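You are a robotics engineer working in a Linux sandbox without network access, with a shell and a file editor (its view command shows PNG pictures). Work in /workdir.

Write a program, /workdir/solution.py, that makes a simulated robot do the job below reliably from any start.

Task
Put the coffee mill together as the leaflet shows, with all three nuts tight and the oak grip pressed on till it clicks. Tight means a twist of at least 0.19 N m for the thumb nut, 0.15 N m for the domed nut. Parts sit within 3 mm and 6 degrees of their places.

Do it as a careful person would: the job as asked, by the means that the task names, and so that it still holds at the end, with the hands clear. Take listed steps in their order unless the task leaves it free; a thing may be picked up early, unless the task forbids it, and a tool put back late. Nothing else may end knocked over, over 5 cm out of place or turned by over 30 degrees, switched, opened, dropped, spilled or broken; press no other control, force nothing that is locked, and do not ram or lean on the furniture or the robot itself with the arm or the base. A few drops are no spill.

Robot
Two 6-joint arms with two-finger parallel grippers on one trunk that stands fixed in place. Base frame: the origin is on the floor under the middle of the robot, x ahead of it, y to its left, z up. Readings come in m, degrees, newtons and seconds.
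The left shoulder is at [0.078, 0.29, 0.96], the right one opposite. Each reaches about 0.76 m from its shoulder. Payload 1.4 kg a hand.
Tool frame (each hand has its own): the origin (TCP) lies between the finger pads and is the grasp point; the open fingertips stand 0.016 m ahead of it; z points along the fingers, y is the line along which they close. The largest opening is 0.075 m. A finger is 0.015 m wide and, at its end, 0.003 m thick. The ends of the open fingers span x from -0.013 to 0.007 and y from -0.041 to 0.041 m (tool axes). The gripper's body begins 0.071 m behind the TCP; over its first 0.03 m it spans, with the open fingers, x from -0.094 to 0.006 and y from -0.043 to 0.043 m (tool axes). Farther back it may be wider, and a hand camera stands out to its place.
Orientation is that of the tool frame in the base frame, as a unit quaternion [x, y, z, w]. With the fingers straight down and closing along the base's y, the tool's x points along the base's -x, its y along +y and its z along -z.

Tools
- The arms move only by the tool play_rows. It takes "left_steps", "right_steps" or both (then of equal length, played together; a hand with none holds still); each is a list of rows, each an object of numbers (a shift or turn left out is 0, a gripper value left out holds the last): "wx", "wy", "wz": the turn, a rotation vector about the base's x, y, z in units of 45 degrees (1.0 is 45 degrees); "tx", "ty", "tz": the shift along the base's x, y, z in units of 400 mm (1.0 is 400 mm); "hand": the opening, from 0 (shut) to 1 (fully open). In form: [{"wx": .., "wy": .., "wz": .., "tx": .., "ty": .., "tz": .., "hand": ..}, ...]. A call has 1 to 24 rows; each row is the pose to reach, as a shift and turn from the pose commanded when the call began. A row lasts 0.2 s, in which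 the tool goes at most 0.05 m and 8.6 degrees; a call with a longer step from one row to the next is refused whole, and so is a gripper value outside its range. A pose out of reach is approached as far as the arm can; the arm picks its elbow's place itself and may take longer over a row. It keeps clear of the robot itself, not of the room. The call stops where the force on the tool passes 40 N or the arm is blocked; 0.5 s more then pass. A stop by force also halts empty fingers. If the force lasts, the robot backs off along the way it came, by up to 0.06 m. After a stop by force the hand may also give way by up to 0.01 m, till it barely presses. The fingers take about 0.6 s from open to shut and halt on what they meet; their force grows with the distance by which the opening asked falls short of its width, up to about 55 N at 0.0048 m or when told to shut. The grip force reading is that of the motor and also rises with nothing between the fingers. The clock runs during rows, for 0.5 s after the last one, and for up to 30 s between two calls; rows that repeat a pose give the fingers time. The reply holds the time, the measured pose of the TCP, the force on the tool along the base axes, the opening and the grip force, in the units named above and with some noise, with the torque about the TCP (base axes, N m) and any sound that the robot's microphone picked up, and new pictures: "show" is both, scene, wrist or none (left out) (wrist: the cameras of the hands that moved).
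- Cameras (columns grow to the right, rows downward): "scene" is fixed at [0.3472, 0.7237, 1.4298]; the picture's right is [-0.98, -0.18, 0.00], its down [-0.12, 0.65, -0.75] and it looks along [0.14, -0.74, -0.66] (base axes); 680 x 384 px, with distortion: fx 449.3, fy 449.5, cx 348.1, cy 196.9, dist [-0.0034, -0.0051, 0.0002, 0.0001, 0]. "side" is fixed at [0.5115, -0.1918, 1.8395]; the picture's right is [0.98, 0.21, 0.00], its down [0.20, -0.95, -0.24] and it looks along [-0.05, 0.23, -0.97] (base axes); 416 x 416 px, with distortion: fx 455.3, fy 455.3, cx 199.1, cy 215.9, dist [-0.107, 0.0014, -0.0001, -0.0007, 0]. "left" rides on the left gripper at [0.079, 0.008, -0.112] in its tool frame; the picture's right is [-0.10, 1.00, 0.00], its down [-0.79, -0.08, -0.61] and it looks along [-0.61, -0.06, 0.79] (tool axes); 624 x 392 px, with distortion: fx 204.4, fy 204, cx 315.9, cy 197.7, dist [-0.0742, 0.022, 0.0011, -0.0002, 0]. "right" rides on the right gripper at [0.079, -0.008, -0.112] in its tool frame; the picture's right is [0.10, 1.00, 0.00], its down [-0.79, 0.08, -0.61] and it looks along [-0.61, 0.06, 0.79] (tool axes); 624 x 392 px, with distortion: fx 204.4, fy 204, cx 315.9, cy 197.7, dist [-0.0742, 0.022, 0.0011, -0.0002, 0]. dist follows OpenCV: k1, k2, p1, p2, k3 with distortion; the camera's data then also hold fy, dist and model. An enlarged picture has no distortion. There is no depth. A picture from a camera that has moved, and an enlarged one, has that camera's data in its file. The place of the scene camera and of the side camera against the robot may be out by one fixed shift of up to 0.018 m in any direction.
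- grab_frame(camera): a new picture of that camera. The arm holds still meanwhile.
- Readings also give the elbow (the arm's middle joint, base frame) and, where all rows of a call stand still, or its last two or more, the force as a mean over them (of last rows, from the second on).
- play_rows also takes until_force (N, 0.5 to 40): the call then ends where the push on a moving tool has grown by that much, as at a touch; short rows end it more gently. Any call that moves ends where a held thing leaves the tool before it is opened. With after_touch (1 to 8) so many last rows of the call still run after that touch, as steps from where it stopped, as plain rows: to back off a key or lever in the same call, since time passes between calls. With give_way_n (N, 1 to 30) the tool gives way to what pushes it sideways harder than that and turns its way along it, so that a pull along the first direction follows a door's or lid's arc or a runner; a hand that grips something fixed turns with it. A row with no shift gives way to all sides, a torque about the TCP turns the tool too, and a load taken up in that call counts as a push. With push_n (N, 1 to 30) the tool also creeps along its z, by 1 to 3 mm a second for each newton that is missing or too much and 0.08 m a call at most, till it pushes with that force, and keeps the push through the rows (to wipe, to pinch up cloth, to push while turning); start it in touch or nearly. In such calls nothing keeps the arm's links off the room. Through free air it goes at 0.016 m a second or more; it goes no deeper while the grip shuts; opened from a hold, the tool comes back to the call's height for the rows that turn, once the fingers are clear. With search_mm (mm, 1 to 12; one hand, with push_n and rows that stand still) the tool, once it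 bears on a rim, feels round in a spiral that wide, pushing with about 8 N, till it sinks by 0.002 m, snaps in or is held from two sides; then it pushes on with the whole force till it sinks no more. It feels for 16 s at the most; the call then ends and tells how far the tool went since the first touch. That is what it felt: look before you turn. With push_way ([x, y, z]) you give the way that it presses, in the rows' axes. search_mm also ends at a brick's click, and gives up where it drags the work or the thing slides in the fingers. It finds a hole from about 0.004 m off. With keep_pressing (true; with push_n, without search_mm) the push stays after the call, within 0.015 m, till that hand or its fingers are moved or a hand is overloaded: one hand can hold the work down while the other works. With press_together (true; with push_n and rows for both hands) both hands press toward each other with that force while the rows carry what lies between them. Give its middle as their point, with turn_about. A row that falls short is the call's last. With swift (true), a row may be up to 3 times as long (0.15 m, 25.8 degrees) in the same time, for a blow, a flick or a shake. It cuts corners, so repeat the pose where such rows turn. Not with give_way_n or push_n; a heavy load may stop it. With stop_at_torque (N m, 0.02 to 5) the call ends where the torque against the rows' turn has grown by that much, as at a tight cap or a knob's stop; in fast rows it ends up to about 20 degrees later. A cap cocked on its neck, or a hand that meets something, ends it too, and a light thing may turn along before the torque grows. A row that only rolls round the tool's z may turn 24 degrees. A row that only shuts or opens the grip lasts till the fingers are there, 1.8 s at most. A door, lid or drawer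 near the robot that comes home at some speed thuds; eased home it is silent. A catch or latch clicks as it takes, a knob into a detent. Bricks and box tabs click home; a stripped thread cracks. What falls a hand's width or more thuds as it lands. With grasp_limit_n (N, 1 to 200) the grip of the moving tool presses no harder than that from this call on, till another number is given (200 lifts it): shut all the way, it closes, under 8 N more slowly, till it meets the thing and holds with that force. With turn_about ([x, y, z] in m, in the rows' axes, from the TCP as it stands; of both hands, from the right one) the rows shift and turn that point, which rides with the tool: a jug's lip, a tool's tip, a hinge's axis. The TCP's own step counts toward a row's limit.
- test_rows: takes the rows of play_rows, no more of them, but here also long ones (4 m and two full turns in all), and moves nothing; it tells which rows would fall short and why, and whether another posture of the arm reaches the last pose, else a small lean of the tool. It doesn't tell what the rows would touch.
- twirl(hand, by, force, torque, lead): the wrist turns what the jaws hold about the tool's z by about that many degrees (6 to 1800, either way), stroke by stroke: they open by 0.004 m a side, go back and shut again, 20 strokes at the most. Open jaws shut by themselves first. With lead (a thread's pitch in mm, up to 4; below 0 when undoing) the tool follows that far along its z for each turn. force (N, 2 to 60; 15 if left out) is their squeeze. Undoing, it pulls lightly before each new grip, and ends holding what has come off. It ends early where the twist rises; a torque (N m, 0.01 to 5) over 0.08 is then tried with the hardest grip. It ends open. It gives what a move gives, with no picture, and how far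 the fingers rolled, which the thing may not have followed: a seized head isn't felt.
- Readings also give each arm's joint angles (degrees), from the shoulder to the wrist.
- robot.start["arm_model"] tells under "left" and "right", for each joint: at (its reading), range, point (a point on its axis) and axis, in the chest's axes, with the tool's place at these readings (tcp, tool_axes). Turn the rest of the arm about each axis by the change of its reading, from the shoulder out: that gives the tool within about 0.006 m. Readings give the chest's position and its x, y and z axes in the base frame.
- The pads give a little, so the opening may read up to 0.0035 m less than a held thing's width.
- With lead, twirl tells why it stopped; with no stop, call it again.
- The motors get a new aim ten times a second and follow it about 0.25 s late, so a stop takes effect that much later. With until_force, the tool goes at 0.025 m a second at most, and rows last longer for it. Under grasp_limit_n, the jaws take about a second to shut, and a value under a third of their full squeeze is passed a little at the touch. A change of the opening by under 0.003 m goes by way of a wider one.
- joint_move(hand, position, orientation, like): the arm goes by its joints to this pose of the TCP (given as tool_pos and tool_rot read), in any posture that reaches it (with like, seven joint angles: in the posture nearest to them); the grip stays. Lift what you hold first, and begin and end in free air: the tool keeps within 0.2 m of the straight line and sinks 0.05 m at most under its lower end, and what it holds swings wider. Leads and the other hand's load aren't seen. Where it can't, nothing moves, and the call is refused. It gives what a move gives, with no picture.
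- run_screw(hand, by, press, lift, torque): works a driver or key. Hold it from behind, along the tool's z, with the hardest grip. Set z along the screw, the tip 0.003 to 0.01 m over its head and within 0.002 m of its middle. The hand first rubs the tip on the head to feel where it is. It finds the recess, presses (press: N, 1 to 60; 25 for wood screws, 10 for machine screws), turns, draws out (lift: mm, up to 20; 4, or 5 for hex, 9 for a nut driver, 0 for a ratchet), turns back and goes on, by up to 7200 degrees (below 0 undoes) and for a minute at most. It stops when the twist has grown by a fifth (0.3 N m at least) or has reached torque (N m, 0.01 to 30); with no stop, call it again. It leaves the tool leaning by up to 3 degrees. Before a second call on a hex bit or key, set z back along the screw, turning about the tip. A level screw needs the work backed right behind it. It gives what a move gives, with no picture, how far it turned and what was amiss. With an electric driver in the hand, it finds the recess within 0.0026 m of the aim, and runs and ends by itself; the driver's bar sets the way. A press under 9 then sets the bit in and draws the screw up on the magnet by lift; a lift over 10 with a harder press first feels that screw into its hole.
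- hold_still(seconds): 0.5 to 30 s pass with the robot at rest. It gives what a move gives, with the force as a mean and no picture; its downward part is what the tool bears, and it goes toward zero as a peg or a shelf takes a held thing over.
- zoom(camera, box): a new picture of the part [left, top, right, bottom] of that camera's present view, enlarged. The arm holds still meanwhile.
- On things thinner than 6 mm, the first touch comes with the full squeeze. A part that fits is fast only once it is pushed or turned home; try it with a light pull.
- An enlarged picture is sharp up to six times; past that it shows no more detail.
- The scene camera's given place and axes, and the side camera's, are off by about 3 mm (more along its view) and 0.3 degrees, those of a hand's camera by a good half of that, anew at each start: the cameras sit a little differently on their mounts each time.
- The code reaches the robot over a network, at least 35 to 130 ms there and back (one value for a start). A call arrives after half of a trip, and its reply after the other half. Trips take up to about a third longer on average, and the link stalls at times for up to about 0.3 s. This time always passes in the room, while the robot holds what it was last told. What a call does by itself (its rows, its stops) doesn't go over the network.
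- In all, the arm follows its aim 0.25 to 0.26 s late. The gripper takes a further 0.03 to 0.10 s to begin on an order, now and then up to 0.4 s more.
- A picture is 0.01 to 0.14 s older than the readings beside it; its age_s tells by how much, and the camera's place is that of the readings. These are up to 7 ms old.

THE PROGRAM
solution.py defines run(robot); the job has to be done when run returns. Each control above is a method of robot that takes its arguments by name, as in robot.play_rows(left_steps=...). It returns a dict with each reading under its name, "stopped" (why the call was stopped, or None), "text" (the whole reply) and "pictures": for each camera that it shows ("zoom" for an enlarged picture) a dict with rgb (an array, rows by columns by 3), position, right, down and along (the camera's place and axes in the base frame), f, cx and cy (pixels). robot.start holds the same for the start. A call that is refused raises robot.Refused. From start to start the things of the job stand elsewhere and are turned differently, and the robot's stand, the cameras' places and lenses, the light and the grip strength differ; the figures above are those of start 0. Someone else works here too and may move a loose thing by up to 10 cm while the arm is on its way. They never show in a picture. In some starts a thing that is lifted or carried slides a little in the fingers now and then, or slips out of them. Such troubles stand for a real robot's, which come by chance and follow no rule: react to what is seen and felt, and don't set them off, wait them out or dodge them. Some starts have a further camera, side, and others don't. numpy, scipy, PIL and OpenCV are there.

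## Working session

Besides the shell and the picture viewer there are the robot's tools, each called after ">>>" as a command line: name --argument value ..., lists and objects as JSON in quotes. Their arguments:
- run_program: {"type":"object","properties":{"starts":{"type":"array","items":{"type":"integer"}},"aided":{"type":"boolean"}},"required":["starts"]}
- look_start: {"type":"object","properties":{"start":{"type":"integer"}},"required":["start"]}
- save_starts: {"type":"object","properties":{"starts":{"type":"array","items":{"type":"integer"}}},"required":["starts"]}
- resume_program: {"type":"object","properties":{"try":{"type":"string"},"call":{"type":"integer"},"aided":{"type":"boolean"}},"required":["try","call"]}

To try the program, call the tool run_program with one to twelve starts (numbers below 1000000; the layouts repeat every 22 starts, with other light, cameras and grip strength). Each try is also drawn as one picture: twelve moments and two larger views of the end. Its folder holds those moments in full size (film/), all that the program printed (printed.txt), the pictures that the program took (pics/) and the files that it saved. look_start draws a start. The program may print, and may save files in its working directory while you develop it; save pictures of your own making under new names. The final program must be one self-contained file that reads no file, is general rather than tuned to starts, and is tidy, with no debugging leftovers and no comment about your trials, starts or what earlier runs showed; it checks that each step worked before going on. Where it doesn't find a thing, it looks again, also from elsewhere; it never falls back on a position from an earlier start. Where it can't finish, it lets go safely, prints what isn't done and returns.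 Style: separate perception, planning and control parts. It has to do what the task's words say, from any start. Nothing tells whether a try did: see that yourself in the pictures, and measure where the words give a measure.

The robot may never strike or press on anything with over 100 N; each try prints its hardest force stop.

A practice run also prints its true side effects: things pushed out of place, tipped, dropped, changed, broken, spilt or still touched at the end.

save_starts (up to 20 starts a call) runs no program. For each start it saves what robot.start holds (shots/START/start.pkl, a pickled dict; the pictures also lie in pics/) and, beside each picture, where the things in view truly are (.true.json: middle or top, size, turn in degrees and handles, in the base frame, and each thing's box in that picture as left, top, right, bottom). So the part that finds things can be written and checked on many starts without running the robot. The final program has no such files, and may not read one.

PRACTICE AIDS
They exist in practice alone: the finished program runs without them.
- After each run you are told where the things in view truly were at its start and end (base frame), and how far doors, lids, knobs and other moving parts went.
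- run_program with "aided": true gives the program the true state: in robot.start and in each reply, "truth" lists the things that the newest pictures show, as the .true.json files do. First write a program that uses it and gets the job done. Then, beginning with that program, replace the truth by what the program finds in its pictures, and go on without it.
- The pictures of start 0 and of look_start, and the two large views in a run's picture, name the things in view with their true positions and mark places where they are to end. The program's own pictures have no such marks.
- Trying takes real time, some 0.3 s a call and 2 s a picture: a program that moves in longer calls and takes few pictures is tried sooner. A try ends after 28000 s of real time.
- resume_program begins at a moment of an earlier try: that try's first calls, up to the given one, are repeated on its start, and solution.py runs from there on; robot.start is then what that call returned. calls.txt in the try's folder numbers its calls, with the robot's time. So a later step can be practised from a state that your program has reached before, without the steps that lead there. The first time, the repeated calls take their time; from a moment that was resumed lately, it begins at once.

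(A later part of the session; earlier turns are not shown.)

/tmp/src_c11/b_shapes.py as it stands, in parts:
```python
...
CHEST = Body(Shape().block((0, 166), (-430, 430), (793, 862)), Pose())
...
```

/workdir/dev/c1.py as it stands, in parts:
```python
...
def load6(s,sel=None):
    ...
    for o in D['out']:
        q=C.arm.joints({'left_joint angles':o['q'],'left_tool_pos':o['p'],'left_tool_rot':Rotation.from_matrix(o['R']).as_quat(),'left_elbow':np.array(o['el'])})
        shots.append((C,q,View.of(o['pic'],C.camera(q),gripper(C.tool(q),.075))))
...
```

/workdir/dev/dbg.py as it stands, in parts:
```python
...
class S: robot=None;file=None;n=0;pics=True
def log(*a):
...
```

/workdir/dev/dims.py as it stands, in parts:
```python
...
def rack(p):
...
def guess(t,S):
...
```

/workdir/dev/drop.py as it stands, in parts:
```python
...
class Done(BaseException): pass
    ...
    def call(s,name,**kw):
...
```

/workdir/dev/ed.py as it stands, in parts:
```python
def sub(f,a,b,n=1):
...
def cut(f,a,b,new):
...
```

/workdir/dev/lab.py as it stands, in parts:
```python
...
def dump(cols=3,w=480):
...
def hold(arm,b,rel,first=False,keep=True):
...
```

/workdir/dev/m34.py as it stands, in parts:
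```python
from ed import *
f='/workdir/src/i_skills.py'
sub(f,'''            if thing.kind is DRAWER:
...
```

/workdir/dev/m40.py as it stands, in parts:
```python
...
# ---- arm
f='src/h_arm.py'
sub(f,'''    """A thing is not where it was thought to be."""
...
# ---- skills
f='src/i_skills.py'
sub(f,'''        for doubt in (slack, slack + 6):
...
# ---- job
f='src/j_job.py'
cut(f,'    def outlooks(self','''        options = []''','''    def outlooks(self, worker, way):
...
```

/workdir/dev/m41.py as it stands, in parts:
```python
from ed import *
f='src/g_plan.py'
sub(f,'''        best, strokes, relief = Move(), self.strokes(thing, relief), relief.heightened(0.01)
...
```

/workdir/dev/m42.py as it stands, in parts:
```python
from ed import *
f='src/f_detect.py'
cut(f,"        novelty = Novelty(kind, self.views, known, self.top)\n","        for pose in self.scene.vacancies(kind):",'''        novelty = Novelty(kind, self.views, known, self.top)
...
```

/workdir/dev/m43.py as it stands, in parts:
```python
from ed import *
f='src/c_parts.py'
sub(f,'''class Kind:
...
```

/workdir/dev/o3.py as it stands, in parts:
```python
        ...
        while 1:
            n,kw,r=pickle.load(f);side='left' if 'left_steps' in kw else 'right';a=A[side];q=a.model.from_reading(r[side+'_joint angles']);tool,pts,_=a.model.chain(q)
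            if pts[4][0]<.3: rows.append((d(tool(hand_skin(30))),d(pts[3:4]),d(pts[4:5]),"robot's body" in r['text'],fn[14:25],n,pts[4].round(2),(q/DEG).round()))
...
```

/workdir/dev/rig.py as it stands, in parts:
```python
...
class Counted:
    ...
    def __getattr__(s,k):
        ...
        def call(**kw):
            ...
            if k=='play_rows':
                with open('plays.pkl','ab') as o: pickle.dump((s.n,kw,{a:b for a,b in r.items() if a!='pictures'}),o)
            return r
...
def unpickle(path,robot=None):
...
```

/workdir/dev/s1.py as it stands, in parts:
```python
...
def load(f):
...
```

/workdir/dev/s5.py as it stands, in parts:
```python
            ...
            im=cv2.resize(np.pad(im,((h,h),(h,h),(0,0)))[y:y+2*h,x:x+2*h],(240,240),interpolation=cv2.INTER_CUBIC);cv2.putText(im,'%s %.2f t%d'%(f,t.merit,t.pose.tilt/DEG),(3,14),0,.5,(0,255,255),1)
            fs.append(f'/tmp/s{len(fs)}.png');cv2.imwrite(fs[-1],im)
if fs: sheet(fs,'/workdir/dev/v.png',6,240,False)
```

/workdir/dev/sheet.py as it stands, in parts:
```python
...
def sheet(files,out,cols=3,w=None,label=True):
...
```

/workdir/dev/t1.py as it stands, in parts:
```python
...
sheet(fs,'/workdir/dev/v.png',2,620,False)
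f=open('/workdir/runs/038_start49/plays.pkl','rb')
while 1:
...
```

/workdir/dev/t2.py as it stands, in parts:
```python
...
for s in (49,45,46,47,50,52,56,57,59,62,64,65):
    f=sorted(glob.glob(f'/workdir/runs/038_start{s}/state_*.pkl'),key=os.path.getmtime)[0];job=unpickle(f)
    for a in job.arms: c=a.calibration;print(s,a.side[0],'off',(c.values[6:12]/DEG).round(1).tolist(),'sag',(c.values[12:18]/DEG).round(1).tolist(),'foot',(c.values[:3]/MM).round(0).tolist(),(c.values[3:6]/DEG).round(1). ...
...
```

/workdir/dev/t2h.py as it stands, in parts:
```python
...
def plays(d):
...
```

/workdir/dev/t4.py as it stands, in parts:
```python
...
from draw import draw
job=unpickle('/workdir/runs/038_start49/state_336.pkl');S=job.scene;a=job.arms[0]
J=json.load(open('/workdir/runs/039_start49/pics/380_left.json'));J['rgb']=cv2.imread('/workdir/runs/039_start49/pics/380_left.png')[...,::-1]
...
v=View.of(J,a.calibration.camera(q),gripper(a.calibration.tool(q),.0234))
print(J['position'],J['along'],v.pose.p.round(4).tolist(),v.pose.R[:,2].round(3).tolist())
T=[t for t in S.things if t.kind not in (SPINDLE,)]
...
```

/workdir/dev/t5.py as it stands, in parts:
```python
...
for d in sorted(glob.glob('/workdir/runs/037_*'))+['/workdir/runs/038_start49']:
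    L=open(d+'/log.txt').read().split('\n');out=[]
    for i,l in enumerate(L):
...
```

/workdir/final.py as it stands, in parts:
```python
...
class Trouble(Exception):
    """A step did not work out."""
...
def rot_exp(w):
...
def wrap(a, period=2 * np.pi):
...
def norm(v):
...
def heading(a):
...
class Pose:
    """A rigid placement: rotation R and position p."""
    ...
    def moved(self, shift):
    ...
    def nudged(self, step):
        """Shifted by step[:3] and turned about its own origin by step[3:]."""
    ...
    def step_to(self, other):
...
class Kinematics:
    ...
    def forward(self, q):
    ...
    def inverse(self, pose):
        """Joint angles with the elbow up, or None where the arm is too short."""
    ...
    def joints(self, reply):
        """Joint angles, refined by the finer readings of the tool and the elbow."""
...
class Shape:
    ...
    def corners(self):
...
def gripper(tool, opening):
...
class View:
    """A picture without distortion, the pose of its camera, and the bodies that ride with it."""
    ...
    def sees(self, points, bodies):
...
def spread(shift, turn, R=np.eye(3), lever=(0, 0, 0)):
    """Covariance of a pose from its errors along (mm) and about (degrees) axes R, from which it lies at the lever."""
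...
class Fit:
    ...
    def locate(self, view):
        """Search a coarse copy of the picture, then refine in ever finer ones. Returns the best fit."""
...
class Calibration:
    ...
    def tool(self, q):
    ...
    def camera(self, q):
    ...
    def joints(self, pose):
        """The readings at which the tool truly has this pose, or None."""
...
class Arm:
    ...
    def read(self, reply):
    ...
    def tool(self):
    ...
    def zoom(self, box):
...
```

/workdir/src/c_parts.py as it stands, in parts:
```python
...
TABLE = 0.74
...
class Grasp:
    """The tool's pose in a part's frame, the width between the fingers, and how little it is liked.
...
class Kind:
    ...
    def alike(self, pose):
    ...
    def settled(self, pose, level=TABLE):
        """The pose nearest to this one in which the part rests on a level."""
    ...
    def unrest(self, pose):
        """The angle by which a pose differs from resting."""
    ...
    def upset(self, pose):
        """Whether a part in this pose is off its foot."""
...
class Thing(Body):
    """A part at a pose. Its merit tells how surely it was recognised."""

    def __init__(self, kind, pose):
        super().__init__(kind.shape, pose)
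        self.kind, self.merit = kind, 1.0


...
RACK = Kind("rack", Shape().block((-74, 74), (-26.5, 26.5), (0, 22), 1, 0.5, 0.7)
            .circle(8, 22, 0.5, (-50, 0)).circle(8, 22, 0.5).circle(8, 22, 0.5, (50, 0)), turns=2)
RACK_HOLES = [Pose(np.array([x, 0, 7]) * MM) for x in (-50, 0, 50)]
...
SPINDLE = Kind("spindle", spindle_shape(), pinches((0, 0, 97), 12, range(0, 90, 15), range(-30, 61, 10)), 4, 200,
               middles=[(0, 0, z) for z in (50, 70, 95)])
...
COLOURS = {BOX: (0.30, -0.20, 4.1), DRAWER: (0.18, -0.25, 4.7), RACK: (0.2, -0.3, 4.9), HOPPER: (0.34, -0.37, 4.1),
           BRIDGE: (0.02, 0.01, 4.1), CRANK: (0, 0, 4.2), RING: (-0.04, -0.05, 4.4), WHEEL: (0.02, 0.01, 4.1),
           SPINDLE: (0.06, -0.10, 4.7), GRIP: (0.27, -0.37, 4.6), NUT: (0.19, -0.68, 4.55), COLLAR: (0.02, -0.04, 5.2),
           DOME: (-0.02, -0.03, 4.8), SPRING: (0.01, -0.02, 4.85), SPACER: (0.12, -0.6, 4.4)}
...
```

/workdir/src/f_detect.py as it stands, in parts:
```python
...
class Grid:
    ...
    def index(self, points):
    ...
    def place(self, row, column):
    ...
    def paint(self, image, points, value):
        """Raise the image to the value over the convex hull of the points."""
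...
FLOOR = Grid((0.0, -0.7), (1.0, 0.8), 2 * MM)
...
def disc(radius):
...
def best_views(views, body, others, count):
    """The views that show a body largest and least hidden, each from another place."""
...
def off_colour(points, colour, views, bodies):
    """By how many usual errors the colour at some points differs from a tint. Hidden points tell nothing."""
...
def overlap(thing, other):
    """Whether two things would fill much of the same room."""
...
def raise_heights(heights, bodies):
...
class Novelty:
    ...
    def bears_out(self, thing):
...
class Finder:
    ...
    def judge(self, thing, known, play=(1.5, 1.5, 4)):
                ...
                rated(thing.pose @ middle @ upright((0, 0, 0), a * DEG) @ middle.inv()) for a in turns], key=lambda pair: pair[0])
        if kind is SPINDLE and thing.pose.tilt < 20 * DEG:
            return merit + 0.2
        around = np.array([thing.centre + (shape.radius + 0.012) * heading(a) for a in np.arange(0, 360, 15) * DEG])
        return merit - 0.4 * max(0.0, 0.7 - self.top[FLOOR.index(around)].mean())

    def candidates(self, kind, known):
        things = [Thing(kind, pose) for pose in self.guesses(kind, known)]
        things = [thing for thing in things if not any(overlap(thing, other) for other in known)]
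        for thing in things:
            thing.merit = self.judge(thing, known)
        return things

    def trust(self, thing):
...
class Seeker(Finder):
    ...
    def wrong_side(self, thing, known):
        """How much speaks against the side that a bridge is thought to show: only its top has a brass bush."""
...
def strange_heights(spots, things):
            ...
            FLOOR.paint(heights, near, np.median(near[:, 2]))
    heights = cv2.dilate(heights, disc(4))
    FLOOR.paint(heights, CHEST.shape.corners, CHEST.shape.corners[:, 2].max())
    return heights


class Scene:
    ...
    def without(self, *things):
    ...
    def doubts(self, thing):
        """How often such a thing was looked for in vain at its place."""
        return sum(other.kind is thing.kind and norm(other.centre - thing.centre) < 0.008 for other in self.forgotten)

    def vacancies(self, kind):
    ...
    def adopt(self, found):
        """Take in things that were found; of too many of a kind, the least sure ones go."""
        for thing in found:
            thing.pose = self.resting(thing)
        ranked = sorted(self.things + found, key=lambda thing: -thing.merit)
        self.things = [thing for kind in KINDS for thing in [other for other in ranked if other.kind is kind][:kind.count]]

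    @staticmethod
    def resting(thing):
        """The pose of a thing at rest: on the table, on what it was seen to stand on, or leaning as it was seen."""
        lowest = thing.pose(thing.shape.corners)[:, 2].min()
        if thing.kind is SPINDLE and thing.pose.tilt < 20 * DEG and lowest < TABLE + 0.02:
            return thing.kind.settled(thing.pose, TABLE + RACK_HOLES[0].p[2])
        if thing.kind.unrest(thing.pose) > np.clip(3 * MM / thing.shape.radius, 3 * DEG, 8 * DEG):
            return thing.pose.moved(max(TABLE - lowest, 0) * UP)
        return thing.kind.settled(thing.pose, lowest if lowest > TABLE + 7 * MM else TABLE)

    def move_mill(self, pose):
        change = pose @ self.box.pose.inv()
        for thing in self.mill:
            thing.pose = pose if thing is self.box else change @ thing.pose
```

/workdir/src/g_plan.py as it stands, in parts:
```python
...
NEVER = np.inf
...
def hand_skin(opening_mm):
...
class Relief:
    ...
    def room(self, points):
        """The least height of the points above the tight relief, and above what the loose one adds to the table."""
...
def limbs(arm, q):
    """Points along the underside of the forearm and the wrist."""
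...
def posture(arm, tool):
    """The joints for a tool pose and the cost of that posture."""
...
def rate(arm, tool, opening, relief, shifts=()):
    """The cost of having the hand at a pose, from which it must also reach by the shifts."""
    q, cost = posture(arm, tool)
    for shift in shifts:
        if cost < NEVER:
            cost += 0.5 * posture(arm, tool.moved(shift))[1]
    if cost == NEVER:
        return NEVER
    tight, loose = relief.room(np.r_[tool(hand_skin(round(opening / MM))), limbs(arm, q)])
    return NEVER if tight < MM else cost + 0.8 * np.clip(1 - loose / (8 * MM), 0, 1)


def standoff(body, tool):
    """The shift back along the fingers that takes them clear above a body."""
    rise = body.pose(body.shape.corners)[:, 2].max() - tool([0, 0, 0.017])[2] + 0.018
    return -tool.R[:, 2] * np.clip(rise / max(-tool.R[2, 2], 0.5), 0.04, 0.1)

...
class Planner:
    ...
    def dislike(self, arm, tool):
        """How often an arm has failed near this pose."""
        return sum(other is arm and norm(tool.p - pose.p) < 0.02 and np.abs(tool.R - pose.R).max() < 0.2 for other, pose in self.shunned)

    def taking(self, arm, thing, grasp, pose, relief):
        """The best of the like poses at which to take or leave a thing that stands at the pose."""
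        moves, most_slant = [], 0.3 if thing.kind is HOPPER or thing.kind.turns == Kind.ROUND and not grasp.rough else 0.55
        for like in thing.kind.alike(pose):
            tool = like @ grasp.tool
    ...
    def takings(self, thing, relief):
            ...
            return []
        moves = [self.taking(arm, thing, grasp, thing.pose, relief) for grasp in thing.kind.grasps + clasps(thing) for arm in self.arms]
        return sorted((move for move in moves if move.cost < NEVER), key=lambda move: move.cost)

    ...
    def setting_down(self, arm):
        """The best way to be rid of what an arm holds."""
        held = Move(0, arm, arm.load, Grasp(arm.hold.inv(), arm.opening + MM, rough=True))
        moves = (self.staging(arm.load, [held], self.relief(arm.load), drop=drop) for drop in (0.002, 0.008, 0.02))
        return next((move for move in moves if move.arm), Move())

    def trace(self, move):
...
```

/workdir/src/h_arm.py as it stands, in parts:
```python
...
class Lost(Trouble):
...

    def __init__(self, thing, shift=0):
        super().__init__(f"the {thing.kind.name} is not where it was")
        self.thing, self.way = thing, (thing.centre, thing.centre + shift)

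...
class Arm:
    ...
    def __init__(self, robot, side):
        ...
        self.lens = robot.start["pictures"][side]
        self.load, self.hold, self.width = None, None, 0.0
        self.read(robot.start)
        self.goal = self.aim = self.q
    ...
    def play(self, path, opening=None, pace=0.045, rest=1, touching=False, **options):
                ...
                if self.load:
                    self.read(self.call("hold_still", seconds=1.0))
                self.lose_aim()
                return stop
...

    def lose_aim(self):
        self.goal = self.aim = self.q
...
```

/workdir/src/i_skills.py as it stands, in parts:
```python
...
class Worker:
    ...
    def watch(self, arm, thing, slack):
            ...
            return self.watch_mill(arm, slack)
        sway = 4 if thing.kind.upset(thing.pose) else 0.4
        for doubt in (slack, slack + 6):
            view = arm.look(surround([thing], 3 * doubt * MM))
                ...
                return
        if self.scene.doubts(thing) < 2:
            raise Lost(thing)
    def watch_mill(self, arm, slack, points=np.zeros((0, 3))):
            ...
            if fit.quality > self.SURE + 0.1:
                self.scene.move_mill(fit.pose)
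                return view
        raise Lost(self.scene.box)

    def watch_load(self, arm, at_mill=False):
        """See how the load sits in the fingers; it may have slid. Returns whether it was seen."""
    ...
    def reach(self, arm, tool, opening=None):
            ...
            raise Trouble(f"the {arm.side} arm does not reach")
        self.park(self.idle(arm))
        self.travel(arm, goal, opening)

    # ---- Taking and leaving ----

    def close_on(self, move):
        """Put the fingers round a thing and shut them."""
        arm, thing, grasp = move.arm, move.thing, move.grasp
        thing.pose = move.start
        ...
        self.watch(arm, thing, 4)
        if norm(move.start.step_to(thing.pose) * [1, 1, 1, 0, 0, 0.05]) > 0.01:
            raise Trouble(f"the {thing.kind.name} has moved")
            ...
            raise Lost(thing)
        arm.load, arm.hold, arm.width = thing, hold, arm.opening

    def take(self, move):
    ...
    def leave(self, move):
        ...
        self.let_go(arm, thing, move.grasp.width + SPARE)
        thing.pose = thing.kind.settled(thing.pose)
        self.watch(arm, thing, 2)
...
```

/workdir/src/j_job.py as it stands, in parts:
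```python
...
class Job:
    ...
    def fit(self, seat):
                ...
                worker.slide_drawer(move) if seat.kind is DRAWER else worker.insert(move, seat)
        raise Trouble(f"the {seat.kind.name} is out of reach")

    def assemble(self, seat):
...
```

View /workdir/dev/v.png

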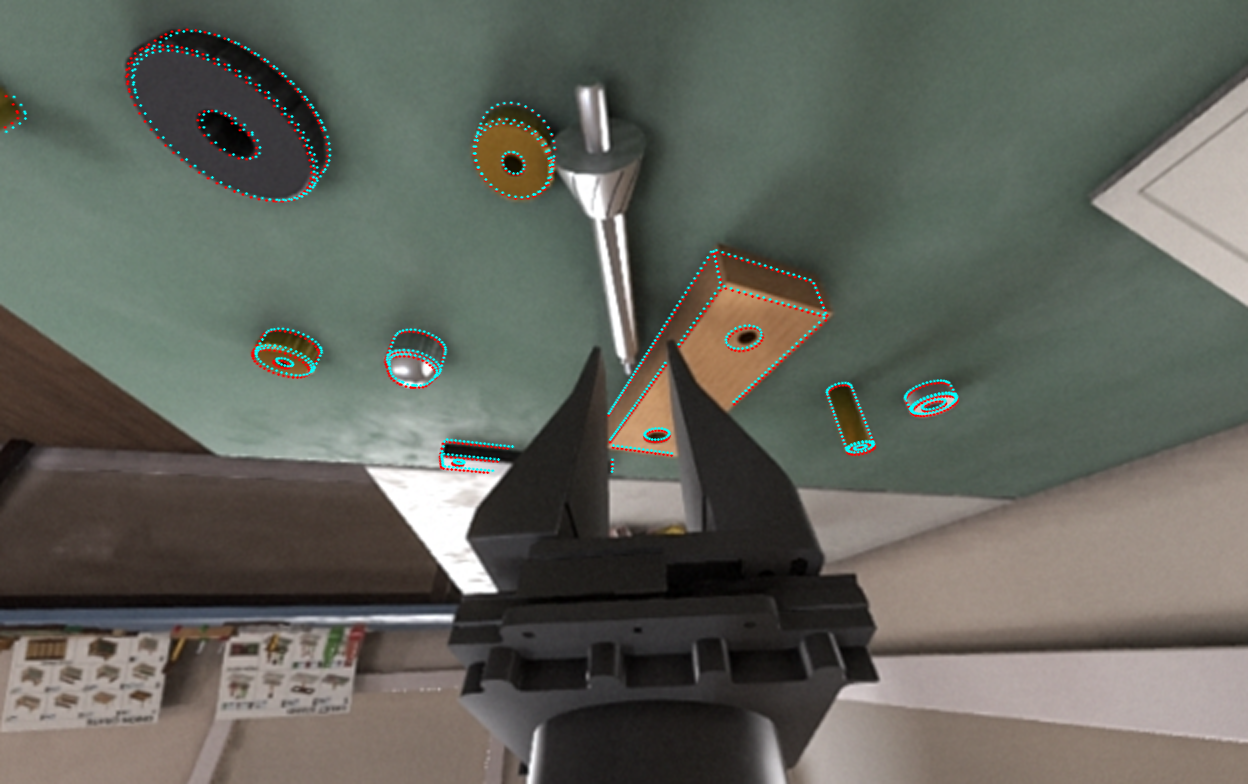

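```bash
cd /workdir; cat > solution.py <<'E'
import pickle
def run(robot):
    out=[]
    for k in range(7):
        g=robot.grab_frame(camera='left');z=robot.zoom(camera='left',box=[180,58,432,216]);r=robot.hold_still(seconds=0.5)
        out.append((g,z,r))
    pickle.dump((robot.start,out),open('series.pkl','wb'))
E
```

```text
(no output)
```

>>> resume_program --try "038_start49" --call 338

```text
start 49: the program ran to its end; ended at 561 s after 21 calls; force stops 0; side effects: none; picture: runs/040_start49/film.png
truly, at the start (base frame, m): mill box middle [0.479, 0.268, 0.816], turned 136.0 degrees; grounds drawer middle [0.235, 0.313, 0.763], turned -50.0 degrees; ring burr middle [0.201, 0.135, 0.75], turned -157.0 degrees; burr spindle middle [0.592, 0.158, 0.82], turned -53.0 degrees; copper hopper middle [0.284, 0.488, 0.76], turned -44.0 degrees; iron bridge middle [0.714, -0.045, 0.748], turned 77.0 degrees; coil spring middle [0.463, 0.121, 0.748], turned 150.0 degrees; grind wheel middle [0.32, 0.223, 0.746], turned 99.0 degrees; nylon collar middle [0.745, 0.235, 0.745], turned 51.0 degrees; iron crank middle [0.388, 0.411, 0.757], turned 60.0 degrees; long brass spacer middle [0.706, 0.185, 0.761], turned -137.0 degrees; long brass spacer middle [0.388, 0.004, 0.761], turned 52.0 degrees; domed nut middle [0.526, 0.005, 0.751], turned 176.0 degrees; oak grip middle [0.406, 0.178, 0.758], turned 125.0 degrees; thumb nut middle [0.445, -0.076, 0.746], turned -22.0 degrees; thumb nut middle [0.489, -0.047, 0.746], turned 162.0 degrees
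truly, at the end (base frame, m): mill box middle [0.364, 0.212, 0.816], turned 122.0 degrees; grounds drawer middle [0.233, 0.311, 0.763], turned -50.0 degrees; ring burr middle [0.201, 0.135, 0.75], turned -157.0 degrees; burr spindle middle [0.541, 0.122, 0.75], turned 62.0 degrees; copper hopper middle [0.277, 0.455, 0.76], turned -40.0 degrees; iron bridge middle [0.664, -0.047, 0.748], turned 38.0 degrees; coil spring middle [0.437, 0.31, 0.748], turned -148.0 degrees; grind wheel middle [0.431, 0.059, 0.746], turned 114.0 degrees; nylon collar middle [0.745, 0.235, 0.745], turned 51.0 degrees; iron crank middle [0.389, 0.412, 0.757], turned 60.0 degrees; long brass spacer middle [0.706, 0.185, 0.761], turned -137.0 degrees; long brass spacer middle [0.388, 0.004, 0.761], turned 52.0 degrees; domed nut middle [0.526, 0.005, 0.751], turned 176.0 degrees; oak grip middle [0.339, 0.056, 0.758], turned 106.0 degrees; thumb nut middle [0.483, 0.121, 0.746], turned 20.0 degrees; thumb nut middle [0.489, -0.047, 0.746], turned 162.0 degrees
```

```bash
cd /workdir; cat > dev/t6.py <<'E'
from rig import *
from sheet import sheet
job=unpickle('/workdir/runs/038_start49/state_336.pkl');S=job.scene;a=job.arms[0]
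st,out=pickle.load(open('/workdir/runs/040_start49/series.pkl','rb'))
T=sorted([t for t in S.things if t.kind not in (SPINDLE,)],key=lambda t:t.kind is not RACK)
fs=[]
for g,z,r in out:
    for rep,key in((g,'left'),(z,'zoom')):
        p=rep['pictures'][key];q=a.model.joints(r);M=a.calibration
        cam=M.camera(q)
        v=View.of(p,cam,gripper(M.tool(q),.0234))
        fit=Fit(T,spread(14,4),[]).locate(v);true=(fit.pose@fit.guess.inv()).inv()@v.pose
        print(key,rep.get('t'),np.round(p['position'],4).tolist(),round(p['along'][2],3),'q%.2f'%fit.quality,(v.pose.step_to(true)/np.repeat([MM,DEG],3)).round(1).tolist(),r['left_joint angles'])
        if len(fs)<6: fs.append(f'/tmp/s{len(fs)}.png');cv2.imwrite(fs[-1],p['rgb'][...,::-1])
print([k for k in out[0][0]],[k for k in out[0][1]])
sheet(fs,'/workdir/dev/v.png',3,410,False)
E
dev/py t6.py
```

```text
left None [0.4369, 0.1762, 0.8774] -0.486 q0.37 [40.9, -14.4, 46.5, 0.0, 5.0, 0.2] [21.4, 47.7, 0.0, 75.3, 31.0, 89.2, -7.1]
zoom None [0.4377, 0.1759, 0.8821] -0.474 q0.41 [22.4, -6.8, 27.5, -0.8, -2.5, -0.9] [21.4, 47.7, 0.0, 75.3, 31.0, 89.2, -7.1]
left None [0.441, 0.1745, 0.886] -0.45 q0.68 [5.5, -1.6, 2.9, -0.5, -0.6, 0.2] [21.4, 47.7, 0.0, 75.8, 31.0, 89.2, -7.1]
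zoom None [0.441, 0.1745, 0.886] -0.45 q0.63 [1.8, -0.9, -1.1, -0.6, -0.8, 0.1] [21.4, 47.7, 0.0, 75.8, 31.0, 89.2, -7.1]
left None [0.4395, 0.1753, 0.8845] -0.456 q0.74 [-0.1, -1.3, -1.8, 0.1, 0.1, 0.2] [21.4, 47.7, 0.0, 75.8, 31.0, 89.2, -7.1]
zoom None [0.4395, 0.1753, 0.8845] -0.456 q0.64 [-0.7, -0.0, -2.8, -0.3, -0.0, 0.1] [21.4, 47.7, 0.0, 75.8, 31.0, 89.2, -7.1]
left None [0.4394, 0.1753, 0.8845] -0.456 q0.75 [-0.1, -1.3, -1.8, 0.1, 0.1, 0.2] [21.4, 47.7, 0.0, 75.8, 31.0, 89.2, -7.1]
zoom None [0.4394, 0.1753, 0.8845] -0.456 q0.57 [0.4, 1.7, -1.2, -0.7, 0.5, -0.1] [21.4, 47.7, 0.0, 75.8, 31.0, 89.2, -7.1]
left None [0.4394, 0.1753, 0.8845] -0.456 q0.75 [-0.1, -1.4, -1.8, 0.1, 0.1, 0.2] [21.4, 47.6, 0.0, 75.8, 31.0, 89.2, -7.1]
zoom None [0.4394, 0.1753, 0.8845] -0.456 q0.56 [0.4, 1.5, -1.2, -0.6, 0.4, -0.2] [21.4, 47.6, 0.0, 75.8, 31.0, 89.2, -7.1]
left None [0.4393, 0.1753, 0.8846] -0.456 q0.75 [-0.1, -1.4, -1.9, 0.1, 0.1, 0.2] [21.4, 47.6, 0.0, 75.8, 31.0, 89.2, -7.1]
zoom None [0.4393, 0.1753, 0.8846] -0.456 q0.59 [0.1, 0.7, -1.6, -0.4, 0.3, -0.0] [21.4, 47.6, 0.0, 75.8, 31.0, 89.2, -7.1]
left None [0.4393, 0.1753, 0.8846] -0.456 q0.75 [-0.1, -1.4, -1.9, 0.1, 0.1, 0.2] [21.4, 47.6, 0.0, 75.8, 31.0, 89.2, -7.1]
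zoom None [0.4393, 0.1753, 0.8846] -0.456 q0.62 [-0.2, 0.4, -1.8, -0.3, 0.2, 0.0] [21.4, 47.6, 0.0, 75.8, 31.0, 89.2, -7.1]
['stopped', 'text', 'taken', 'pictures'] ['stopped', 'text', '2.33 times; it has an f, cx and cy of its own', 'pictures']
```

View /workdir/dev/v.png

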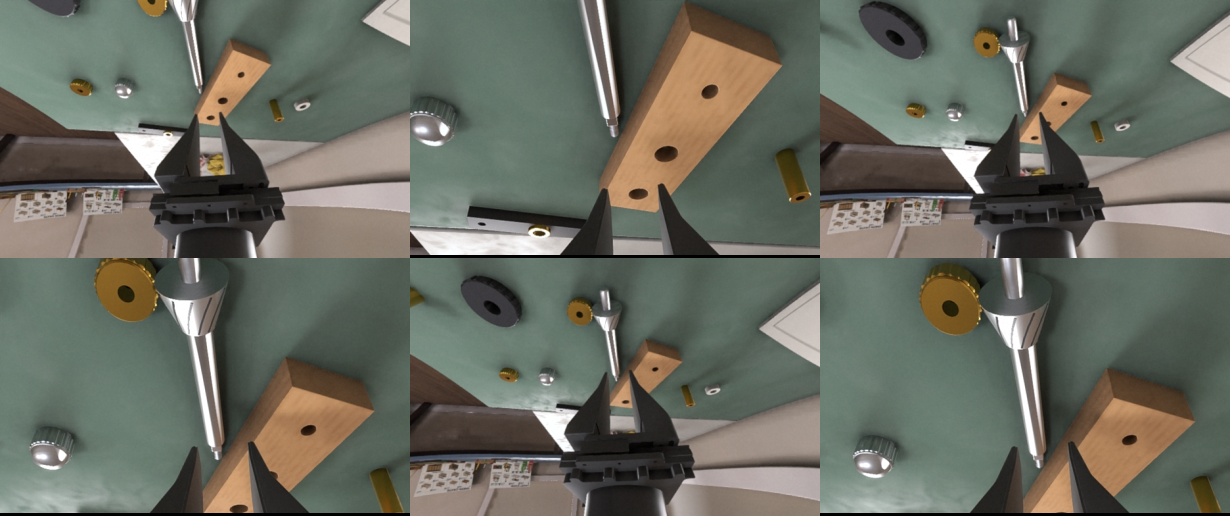

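```bash
cd /workdir; cat > dev/t7.py <<'E'
from rig import *
import re,glob
rows=[]
for d in sorted(glob.glob('/workdir/runs/03[78]_*')):
    job=unpickle(sorted(glob.glob(d+'/state_*.pkl'),key=os.path.getmtime)[0])
    L=open(d+'/log.txt').read().split('\n');see={}
    for l in L:
        m=re.match(r'(\d+) +see (.*) q([0-9.]+) n(\d+) d \[([^]]*)\]',l)
        if m: see.setdefault(int(m.group(1)),(m.group(2),float(m.group(3)),np.array(m.group(5).split(),float)))
    trav={int(l.split()[0]) for l in L if ' travel: ' in l}
    f=open(d+'/plays.pkl','rb')
    while 1:
        try:n,kw,r=pickle.load(f)
        except EOFError:break
        if n in trav and n+1 in see and see[n+1][1]>.6:
            side='left' if 'left_steps' in kw else 'right';a=job.arms[side=='right'];R=kw[side+'_steps']
            if len(R)<3: continue
            end=a.model.forward(a.model.joints(r));st=np.array([[x[k] for k in("tx","ty","tz","wx","wy","wz")] for x in R])*np.repeat([.4,45*DEG],3)
            org=Pose(end.p-st[-1,:3],rot_exp(st[-1,3:]).T@end.R);Q=[a.model.inverse(org.nudged(s)) for s in st[-7:]]
            if any(q is None for q in Q): continue
            V=np.abs(wrap(np.diff(Q,axis=0)))/DEG
            w=0.6**np.arange(len(V))[::-1]
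            rows.append((norm(see[n+1][2][:3]),*(V*w[:,None]).sum(0),Q[-1][2]/DEG,n,int(d[-2:])))
R=np.array(rows);print(len(R))
for j,name in enumerate(['az','sh','el','wp','sw','roll']):
    v=R[:,1+j];edges=np.percentile(v,[0,30,60,80,90,96,99,100])
    print(name,' | '.join('<%.1f: %.1f/%.1f'%(b,np.median(R[(v>=a)&(v<=b),0]),np.percentile(R[(v>=a)&(v<=b),0],90)) for a,b in zip(edges,edges[1:])))
np.set_printoptions(linewidth=150,suppress=True,precision=1);print(R[np.argsort(-R[:,3])[:12]])
E
dev/py t7.py
```

```text
897
az <0.7: 1.9/4.0 | <2.3: 1.8/4.3 | <3.9: 2.0/4.1 | <5.1: 1.7/3.7 | <6.5: 1.7/4.4 | <8.6: 1.6/4.2 | <9.8: 3.1/3.2
sh <2.2: 1.9/3.9 | <3.5: 1.9/3.7 | <4.6: 2.1/4.8 | <5.5: 1.7/4.3 | <7.5: 1.9/4.2 | <11.1: 1.7/3.3 | <13.1: 1.9/2.9
el <2.4: 2.0/3.8 | <4.1: 1.9/4.2 | <6.0: 1.9/4.7 | <7.6: 1.8/3.7 | <9.9: 1.7/3.5 | <12.9: 1.9/3.7 | <14.9: 1.9/2.6
wp <2.7: 1.7/3.7 | <5.1: 2.0/4.2 | <6.5: 1.7/4.1 | <7.6: 1.7/4.2 | <8.9: 2.2/3.6 | <10.8: 2.3/4.7 | <16.4: 2.9/5.0
sw <0.2: 1.7/4.2 | <0.8: 1.8/3.9 | <2.3: 2.0/4.5 | <3.9: 2.0/4.2 | <4.9: 1.9/4.2 | <5.5: 2.2/3.9 | <8.2: 2.4/3.9
roll <0.8: 2.1/4.3 | <2.8: 1.8/4.1 | <5.4: 1.8/3.9 | <6.9: 1.8/3.6 | <8.7: 1.6/3.2 | <11.6: 1.7/3.5 | <15.3: 1.8/2.2
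[[   1.     1.8   13.    14.9    1.7    5.1    6.3  114.3  210.    56. ]
 [   1.9    0.4   12.7   14.7    2.2    0.5    1.   112.1  263.    47. ]
 [   2.6    4.6   11.    14.6    3.8    0.4    0.    89.3  321.    59. ]
 [   1.1    6.5    8.8   14.6    5.9    0.5    2.2   79.4  441.    64. ]
 [   1.1    5.4   10.6   14.3    5.     5.3   11.2   93.9  787.    64. ]
 [   2.2    3.4   11.9   14.3    2.1    0.7    4.2   99.6  306.    46. ]
 [   1.9    4.    10.    13.9    4.2    0.9    2.6   97.5  613.    47. ]
 [   2.6    0.4   13.1   13.3    0.2    0.1    0.2  130.4  888.    50. ]
 [   1.6    1.4   12.5   13.     1.1    3.3    3.8  119.9  970.    50. ]
 [   1.     0.2    2.7   12.9    7.4    1.6    7.6  111.2  110.    62. ]
 [   1.3    1.3   11.4   12.5   10.4    1.6    0.4   88.1 1016.    59. ]
 [   1.7    1.3    1.2   12.5    9.5    1.8    2.1  119.   383.    59. ]]
```

```bash
cd /workdir; cp -r src /tmp/src_before44; cat > dev/m44.py <<'E'
from ed import *
# --- parts
sub('src/c_parts.py','''    """A part at a pose. Its merit tells how surely it was recognised."""

    def __init__(self, kind, pose):
        super().__init__(kind.shape, pose)
        self.kind, self.merit = kind, 1.0
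''','''    """A part at a pose. Its merit tells how surely it was recognised; its rivals are other ways in which it may lie there."""

    rivals = ()

    def __init__(self, kind, pose):
        super().__init__(kind.shape, pose)
        self.kind, self.merit = kind, 1.0

    def lies_like(self, other):
        return max(like.R[:, 2] @ other.pose.R[:, 2] for like in self.kind.alike(self.pose)) > 0.92
''')
# --- detect
sub('src/f_detect.py','''        if kind is SPINDLE and thing.pose.tilt < 20 * DEG:
            return merit + 0.2
''','''        if kind is SPINDLE and thing.pose.tilt < 20 * DEG and any(
                rack.kind is RACK and norm(rack.pose.p - thing.pose.p) < rack.shape.radius for rack in known):
            return merit + 0.2
''')
sub('src/f_detect.py','''    def candidates(self, kind, known):
        things = super().candidates(kind, known)
''','''    def oddness(self, thing, known, ground):
        """How much speaks against a pose: it is sunk into the table, borne by nothing, about to topple, or seen only once."""
        points = thing.pose(thing.shape.skin)
        gaps = points[:, 2] - ground[FLOOR.index(points)]
        feet = points[gaps < max(gaps.min(), 0) + 5 * MM]
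        overhang = max(((thing.centre - feet) @ heading(a)).min() for a in np.arange(0, 360, 20) * DEG)
        amiss = np.array([TABLE - points[:, 2].min(), gaps.min(), overhang]) - 3 * MM
        return np.clip(15 * amiss, 0, [0.4, 0.2, 0.1]).sum() + 0.1 * (len(best_views(self.views, thing, known, 2)) < 2)

    def candidates(self, kind, known):
        things = super().candidates(kind, known)
''')
sub('src/f_detect.py','''        for thing in things:
            if thing.merit > 0.2:
                thing.merit += 0.3 * min(novelty.bears_out(thing) - 0.4, 0.3) - 0.4 * self.wrong_side(thing, known)
''','''        things = [thing for thing in things if thing.merit > 0.2]
        ground = cv2.dilate(raise_heights(np.full(FLOOR.shape, TABLE, np.float32), known), disc(2))
        for thing in things:
            thing.merit += 0.3 * min(novelty.bears_out(thing) - 0.4, 0.3) - 0.4 * self.wrong_side(thing, known) - self.oddness(thing, known, ground)
        things.sort(key=lambda thing: -thing.merit)
        for thing, other in product(things, things):
            if other.merit > thing.merit - 0.15 and overlap(thing, other) and not any(map(other.lies_like, (thing, *thing.rivals))):
                thing.rivals += (other,)
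''')
sub('src/f_detect.py','''        """How often such a thing was looked for in vain at its place."""
        return sum(other.kind is thing.kind and norm(other.centre - thing.centre) < 0.008 for other in self.forgotten)
''','''        """How often such a thing was looked for in vain at its place. That counts less if it was thought to lie otherwise."""
        return sum(1 if other.lies_like(thing) else 0.5 for other in self.forgotten
                   if other.kind is thing.kind and norm(other.centre - thing.centre) < 0.008)
''')
sub('src/f_detect.py','''        for thing in found:
            thing.pose = self.resting(thing)
''','''        for thing in found:
            for other in (thing, *thing.rivals):
                other.pose = self.resting(other)
''')
cut('src/f_detect.py','''    @staticmethod
    def resting(thing):''','''    def move_mill(''','''    @staticmethod
    def on_table(thing):
        """The pose of a thing at rest on the table; the spindle stands only in its rack."""
        return thing.kind.settled(thing.pose, TABLE + RACK_HOLES[0].p[2] * (thing.kind is SPINDLE and thing.pose.tilt < 20 * DEG))

    def resting(self, thing):
        """The pose of a thing at rest: on the table, on what it was seen to stand on, or leaning as it was seen."""
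        skin = thing.pose(thing.shape.skin)
        lowest = skin[:, 2].min()
        if thing.kind is SPINDLE and thing.pose.tilt < 20 * DEG and lowest < TABLE + 0.02:
            return self.on_table(thing)
        if thing.kind.unrest(thing.pose) > np.clip(3 * MM / thing.shape.radius, 3 * DEG, 8 * DEG):
            return thing.pose.moved(max(TABLE - lowest, 0) * UP)
        ground = np.median(raise_heights(np.full(FLOOR.shape, TABLE, np.float32), self.things)[FLOOR.index(skin)])
        return thing.kind.settled(thing.pose, next((level for level in (ground, TABLE) if abs(lowest - level) < 7 * MM), max(lowest, TABLE)))

''')
sub('src/f_detect.py','''    heights = cv2.dilate(heights, disc(4))
    FLOOR.paint(heights, CHEST.shape.corners, CHEST.shape.corners[:, 2].max())
    return heights
''','''    FLOOR.paint(heights, CHEST.shape.corners, CHEST.shape.corners[:, 2].max())
    return cv2.dilate(heights, disc(4))
''')
# --- plan
cut('src/g_plan.py','''    q, cost = posture(arm, tool)
    for shift in shifts:''','''def standoff(''','''    q, cost = posture(arm, tool)
    for shift in shifts:
        if cost < NEVER:
            cost += 0.5 * posture(arm, tool.moved(shift))[1]
    if cost == NEVER:
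        return NEVER
    hand = tool(hand_skin(round(opening / MM)))
    tight, loose = relief.room(np.r_[hand, limbs(arm, q)])
    if tight < MM or any(relief.room(hand + shift)[0] < MM for shift in shifts if shift[2] > 0):
        return NEVER
    return cost + 0.8 * np.clip(1 - loose / (8 * MM), 0, 1)


''')
sub('src/g_plan.py','''        """How often an arm has failed near this pose."""
        return sum(other is arm and norm(tool.p - pose.p) < 0.02 and np.abs(tool.R - pose.R).max() < 0.2 for other, pose in self.shunned)
''','''        """How often an arm has failed near this pose."""
        return sum(other is arm and norm(tool.p - pose.p) < within and np.abs(tool.R - pose.R).max() < 0.2
                   for other, pose, within in self.shunned)

    def shun(self, arm, tool, within=0.02):
        self.shunned.append((arm, tool, within))
''')
sub('src/g_plan.py','''        moves = [self.taking(arm, thing, grasp, thing.pose, relief) for grasp in thing.kind.grasps + clasps(thing) for arm in self.arms]
''','''        grasps = thing.kind.grasps + clasps(thing)
        if thing.pose(thing.shape.corners)[:, 2].min() > TABLE + 0.02:
            grasps += [Grasp(grasp.tool.moved(4 * MM * thing.pose.R[2]), grasp.width, grasp.cost + 1, rough=True) for grasp in grasps]
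        moves = [self.taking(arm, thing, grasp, thing.pose, relief) for grasp in grasps for arm in self.arms]
''')
sub('src/g_plan.py','''        """The best way to be rid of what an arm holds."""
        held = Move(0, arm, arm.load, Grasp(arm.hold.inv(), arm.opening + MM, rough=True))
        moves = (self.staging(arm.load, [held], self.relief(arm.load), drop=drop) for drop in (0.002, 0.008, 0.02))
        return next((move for move in moves if move.arm), Move())
''','''        """The best way to be rid of what an arm holds: on a free place, or else where it was taken."""
        held, relief = Move(0, arm, arm.load, Grasp(arm.hold.inv(), arm.opening + MM, rough=True)), self.relief(arm.load)
        back = self.taking(arm, arm.load, held.grasp, arm.origin.moved(2 * MM * UP), relief)
        back.end = back.start
        moves = (self.staging(arm.load, [held], relief, drop=drop) if drop else back for drop in (0.002, 0.008, None, 0.02))
        return next((move for move in moves if move.arm), Move())
''')
# --- arm
sub('src/h_arm.py','''        self.load, self.hold, self.width = None, None, 0.0
''','''        self.load, self.hold, self.origin, self.width = None, None, None, 0.0
''')
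sub('src/h_arm.py','''                    self.read(self.call("hold_still", seconds=1.0))
''','''                    self.wait()
''')
sub('src/h_arm.py','''    def lose_aim(self):''','''    def wait(self):
        self.read(self.call("hold_still", seconds=1.0))

    def lose_aim(self):''')
sub('src/h_arm.py','''    def __init__(self, thing, shift=0):
        super().__init__(f"the {thing.kind.name} is not where it was")
''','''    def __init__(self, thing, shift=0, how="is not where it was"):
        super().__init__(f"the {thing.kind.name} {how}")
''')
# --- skills
cut('src/i_skills.py','''        sway = 4 if thing.kind.upset(thing.pose) else 0.4
''','''        if self.scene.doubts(thing) < 2:''','''
        def located(guess):
            sway = min(4, 3 * MM / thing.shape.radius / DEG) if thing.kind.upset(guess.pose) else 0.4
            return Fit([guess], spread([doubt, doubt, slack / 2], [sway, sway, doubt]), [CHEST, *self.scene.without(thing)]).locate(view)

        for doubt in (slack, slack + 6):
            view = arm.look(surround([thing], 3 * doubt * MM))
            if view.sees(thing.pose(thing.shape.skin), self.scene.without(thing)).mean() < 0.25:
                return
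            fit = max(map(located, (thing, *thing.rivals)), key=lambda fit: fit.quality + 0.04 * (fit.guess is thing.pose))
            trace(view, fit, thing.kind.name)
            colour = off_colour(fit.pose(thing.shape.skin), COLOURS[thing.kind], [view], [*fit.bodies, *fit.others])
            log('  colour', colour)
            if fit.quality > self.SURE + 0.1 * (doubt == slack) and colour < 6:
                thing.pose, thing.rivals = fit.pose, ()
                return
            arm.wait()
''')
sub('src/i_skills.py','''                self.scene.move_mill(fit.pose)
                return view
        raise Lost(self.scene.box)
''','''                self.scene.move_mill(fit.pose)
                return view
            arm.wait()
        raise Lost(self.scene.box)
''')
sub('src/i_skills.py','''        self.park(self.idle(arm))
        self.travel(arm, goal, opening)
''','''        self.park(self.idle(arm))
        try:
            self.travel(arm, goal, opening)
        except Trouble as trouble:
            if not isinstance(trouble, Lost):
                self.planner.shun(arm, tool, 0.11)
            raise
''')
sub('src/i_skills.py','''* [1, 1, 1, 0, 0, 0.05]) > 0.01:''','''* [1, 1, 1, 0.03, 0.03, 0.05]) > 0.01:''')
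sub('src/i_skills.py','''        arm.load, arm.hold, arm.width = thing, hold, arm.opening
''','''        arm.load, arm.hold, arm.origin, arm.width = thing, hold, thing.pose, arm.opening
''')
import re
s=open('/workdir/src/i_skills.py').read()
s,n=re.subn(r'self\.planner\.shunned\.append\(\((.*)\)\)\n',r'self.planner.shun(\1)\n',s);print(n)
s=s.replace('thing.pose = thing.kind.settled(thing.pose)','thing.pose = self.scene.on_table(thing)')
open('/workdir/src/i_skills.py','w').write(s)
sub('src/j_job.py','''        raise Trouble(f"the {seat.kind.name} is out of reach")
''','''        raise Lost(min(scene.loose(seat.kind), key=lambda thing: thing.merit), how="is out of reach")
''')
E
cd dev; python m44.py; cd ..; grep -n "shun" src/*.py dev/dry.py dev/drop.py | cut -c1-140; sed -n 420,583p src/g_plan.py | grep -n "rate(" ; cat dev/dd.sh; grep -n "def \|class " dev/dry.py
```

```text
5
src/g_plan.py:173:        self.shunned, self.site = [], None
src/g_plan.py:200:                   for other, pose, within in self.shunned)
src/g_plan.py:202:    def shun(self, arm, tool, within=0.02):
src/g_plan.py:203:        self.shunned.append((arm, tool, within))
src/i_skills.py:142:                self.planner.shun(arm, tool, 0.11)
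src/i_skills.py:165:            self.planner.shun(arm, arm.tool)
src/i_skills.py:203:        self.planner.shun(arm, at(0))
src/i_skills.py:304:        self.planner.shun(arm, box.pose @ place @ arm.hold.inv())
src/i_skills.py:417:            self.planner.shun(arm, box.pose @ Planner.DRAWER_IN @ arm.hold.inv())
src/i_skills.py:583:        self.planner.shun(arm, move.end)
30:        return cheapest(Move(rate(arm, home @ push.tool, 0, relief, [out, out + 0.05 * UP]) + 2 * (1 + push.tool.R[2, 2]), arm, grasp=push)
38:            free = [rate(arm, turning(nut.p, azimuth), 0.034, relief, [0.002 * UP]) < 3 for azimuth in azimuths]
56:            cost = rate(arm, tool, 0, relief, [-0.06 * tool.R[:, 2]]) + 2 * self.dislike(arm, tool)
88:                        move.cost += rate(arm, tool, grasp.width + SPARE, bare, [-0.04 * tool.R[:, 2]]) / 4
102:        for k, pose in enumerate(poses):
#!/bin/bash
# dry runs on two cores
cd /workdir/dev; a=();b=();i=0;for n in "$@"; do if ((i++%2)); then b+=($n); else a+=($n); fi; done
python dry.py ${a[@]} > /tmp/a.txt 2>&1 & python dry.py ${b[@]} > /tmp/b.txt 2>&1; wait; cat /tmp/a.txt /tmp/b.txt | grep -v "^HOVER\|^MOVE\|^BRACE" | sed 's/ 0.74\]/]/g' | cut -c1-170
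4:class Fake:
6:    def __init__(s,start):
8:    def play_rows(s,**kw):
16:def sight(s,arm,bodies,cov,margin,view=None):
23:def close_on(s,move):
28:def setup(n):
```

```bash
cd /workdir; sed -n 1,45p dev/dry.py; grep -n "resting" src/*.py dev/*.py | grep -v "^dev/m[0-9]" | cut -c1-150
```

```text
"""planner dry run with an ideal robot"""
from rig import *
import j_job,i_skills
class Fake:
    Refused=RuntimeError
    def __init__(s,start):
        s.start=start;s.K={k:Kinematics(k,start) for k in SIDES};s.q={k:s.K[k].joints(start) for k in SIDES};s.t=0;s.open={k:.075 for k in SIDES};s.width=0
    def play_rows(s,**kw):
        side='left' if 'left_steps' in kw else 'right';K=s.K[side];o=K.forward(s.q[side]);rows=kw[side+'_steps']
        r=rows[-1];P_=o.nudged(np.array([r[k] for k in('tx','ty','tz','wx','wy','wz')])*np.repeat([.4,45*DEG],3))
        s.q[side]=K.inverse(P_);s.t+=.2*len(rows)+.6
        if 'hand' in r: s.open[side]=max(r['hand']*.075,s.width-.001 if 'grasp_limit_n' in kw else 0)
        return {'t':s.t,'stopped':None,'text':'',side+'_opening':s.open[side],side+'_force':[0,0,0],side+'_ft_torque':[0,0,.3],'q':s.q[side]}
Arm.FRICTION=np.zeros(6)+1e-6
_j=Kinematics.joints;Kinematics.joints=lambda s,r:r['q'] if 'q' in r else _j(s,r)
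def sight(s,arm,bodies,cov,margin,view=None):
    f=Fit(bodies,cov);f.quality=.8;return f
Worker.sight=sight;Worker.watch_crank=lambda s,a,w=0:0;Worker.watch_pin=lambda s,a:SEATS[-1].pose.p;Worker.press=lambda s,a:0;Worker.sight_twice=lambda s,arm,thing,cov:(s.planner.lookout(s.idle(arm),arm)[0],sight(s,arm,[thing],cov,0))[1];Arm.look=lambda s,*a,**k:None
Job.ATTEMPTS=1;Worker.watch_square=lambda s,a:0;i_skills.off_colour=lambda *a:0
Worker.watch_mill=lambda s,*a:None;Worker.watch=lambda s,*a:None
Worker.watch_nut=lambda s,arm,nut:setattr(nut,'pose',nut.pose.moved(-3*MM*UP*(s.height(nut)>(.198 if nut.kind is DOME else .144))))
_c=Worker.close_on
def close_on(s,move):
    move.arm.robot.width=move.grasp.width;return _c(s,move)
Worker.close_on=close_on
builtins.status=lambda *a:None;builtins.checkpoint=lambda j:None
builtins.log=lambda *a:dbg.log(*a) if not str(a[0]).startswith(' ') else None
def setup(n):
    job=Job(Fake(truth.start(n)));B=true_bodies(truth.things(n));s=[b for b in B if b.kind is SPINDLE][0];B+=[Thing(RACK,upright([*s.pose.p[:2],TABLE],s.pose.yaw)@Pose([.05,0,0]))]
    f=f'/workdir/maps/{n}.pkl'
    if os.path.exists(f): top,strange=pickle.load(open(f,'rb'))
    else:
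        top=np.zeros(FLOOR.shape,np.uint8);FLOOR.paint(top,np.concatenate([b.pose(b.shape.corners) for b in B]),1);top=cv2.dilate(top,disc(10))>0;strange=strange_heights(np.zeros((0,3)),B)
    job.scene=Scene(B,top,strange);job.worker=Worker(job.arms,job.scene);job.planner=job.worker.planner;del job.steps[0]
    return job
if __name__=='__main__':
    for n in map(int,sys.argv[1:]):
        print('== layout',n);job=setup(n);t=time.process_time()
        try:
            job.run()
            if job.steps: P(open(f'/tmp/dry{n}.pkl','wb')).dump(job.scene)
        except Exception: print(traceback.format_exc()[-700:])
        print('cpu %.0f sim %.0f'%(time.process_time()-t,job.arms[0].robot.t))
src/c_parts.py:110:        self.rests, self.poises = [self.resting(np.eye(3))], [self.resting(R) for R in poises]
src/c_parts.py:118:    def resting(self, R):
src/c_parts.py:123:        rest = self.resting(R)
src/c_parts.py:133:        return self.resting(R).moved([*pose(self.shape.centre)[:2], level])
src/c_parts.py:136:        """The angle by which a pose differs from resting."""
src/f_detect.py:484:                other.pose = self.resting(other)
src/f_detect.py:493:    def resting(self, thing):
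dev/o1.py:16:        pose=upright([rng.uniform(.3,.56),rng.uniform(-.15,.45),TABLE],rng.uniform(0,7))@kind.resting(R)
```

```bash
cd /workdir; sed -i 's/^    job.scene=Scene(B,top,strange);/    strange=np.maximum(strange,strange_heights(np.zeros((0,3)),B))\n&/' dev/dry.py; dev/dd.sh $(seq 0 21) | grep "==\|Stop\|cpu\|Error\|put tog\|SHIFT" | awk '/==/{printf "\n%s: ",$3} /SHIFT/{n++} /Stop|Error/{printf "%s ",$0} /put tog/{printf "ok "} /cpu/{printf "shifts %d %s",n,$0;n=0}'
```

```text
0: ok shifts 3 cpu 33 sim 613
2: ok shifts 4 cpu 38 sim 638
4: ok shifts 2 cpu 49 sim 569
6: ok shifts 4 cpu 36 sim 623
8: ok shifts 4 cpu 68 sim 662
10: ok shifts 2 cpu 30 sim 609
12: ok shifts 3 cpu 34 sim 584
14: ok shifts 2 cpu 29 sim 580
16: ok shifts 3 cpu 32 sim 622
18: ok shifts 5 cpu 50 sim 625
20: ok shifts 2 cpu 35 sim 569
1: ok shifts 2 cpu 33 sim 580
3: ok shifts 7 cpu 58 sim 630
5: ok shifts 5 cpu 37 sim 609
7: ok shifts 1 cpu 38 sim 547
9: ok shifts 5 cpu 37 sim 647
11: ok shifts 3 cpu 32 sim 611
13: ok shifts 1 cpu 35 sim 555
15: ok shifts 3 cpu 31 sim 602
17: ok shifts 3 cpu 34 sim 617
19: ok shifts 3 cpu 39 sim 586
21: ok shifts 2 cpu 38 sim 621
```

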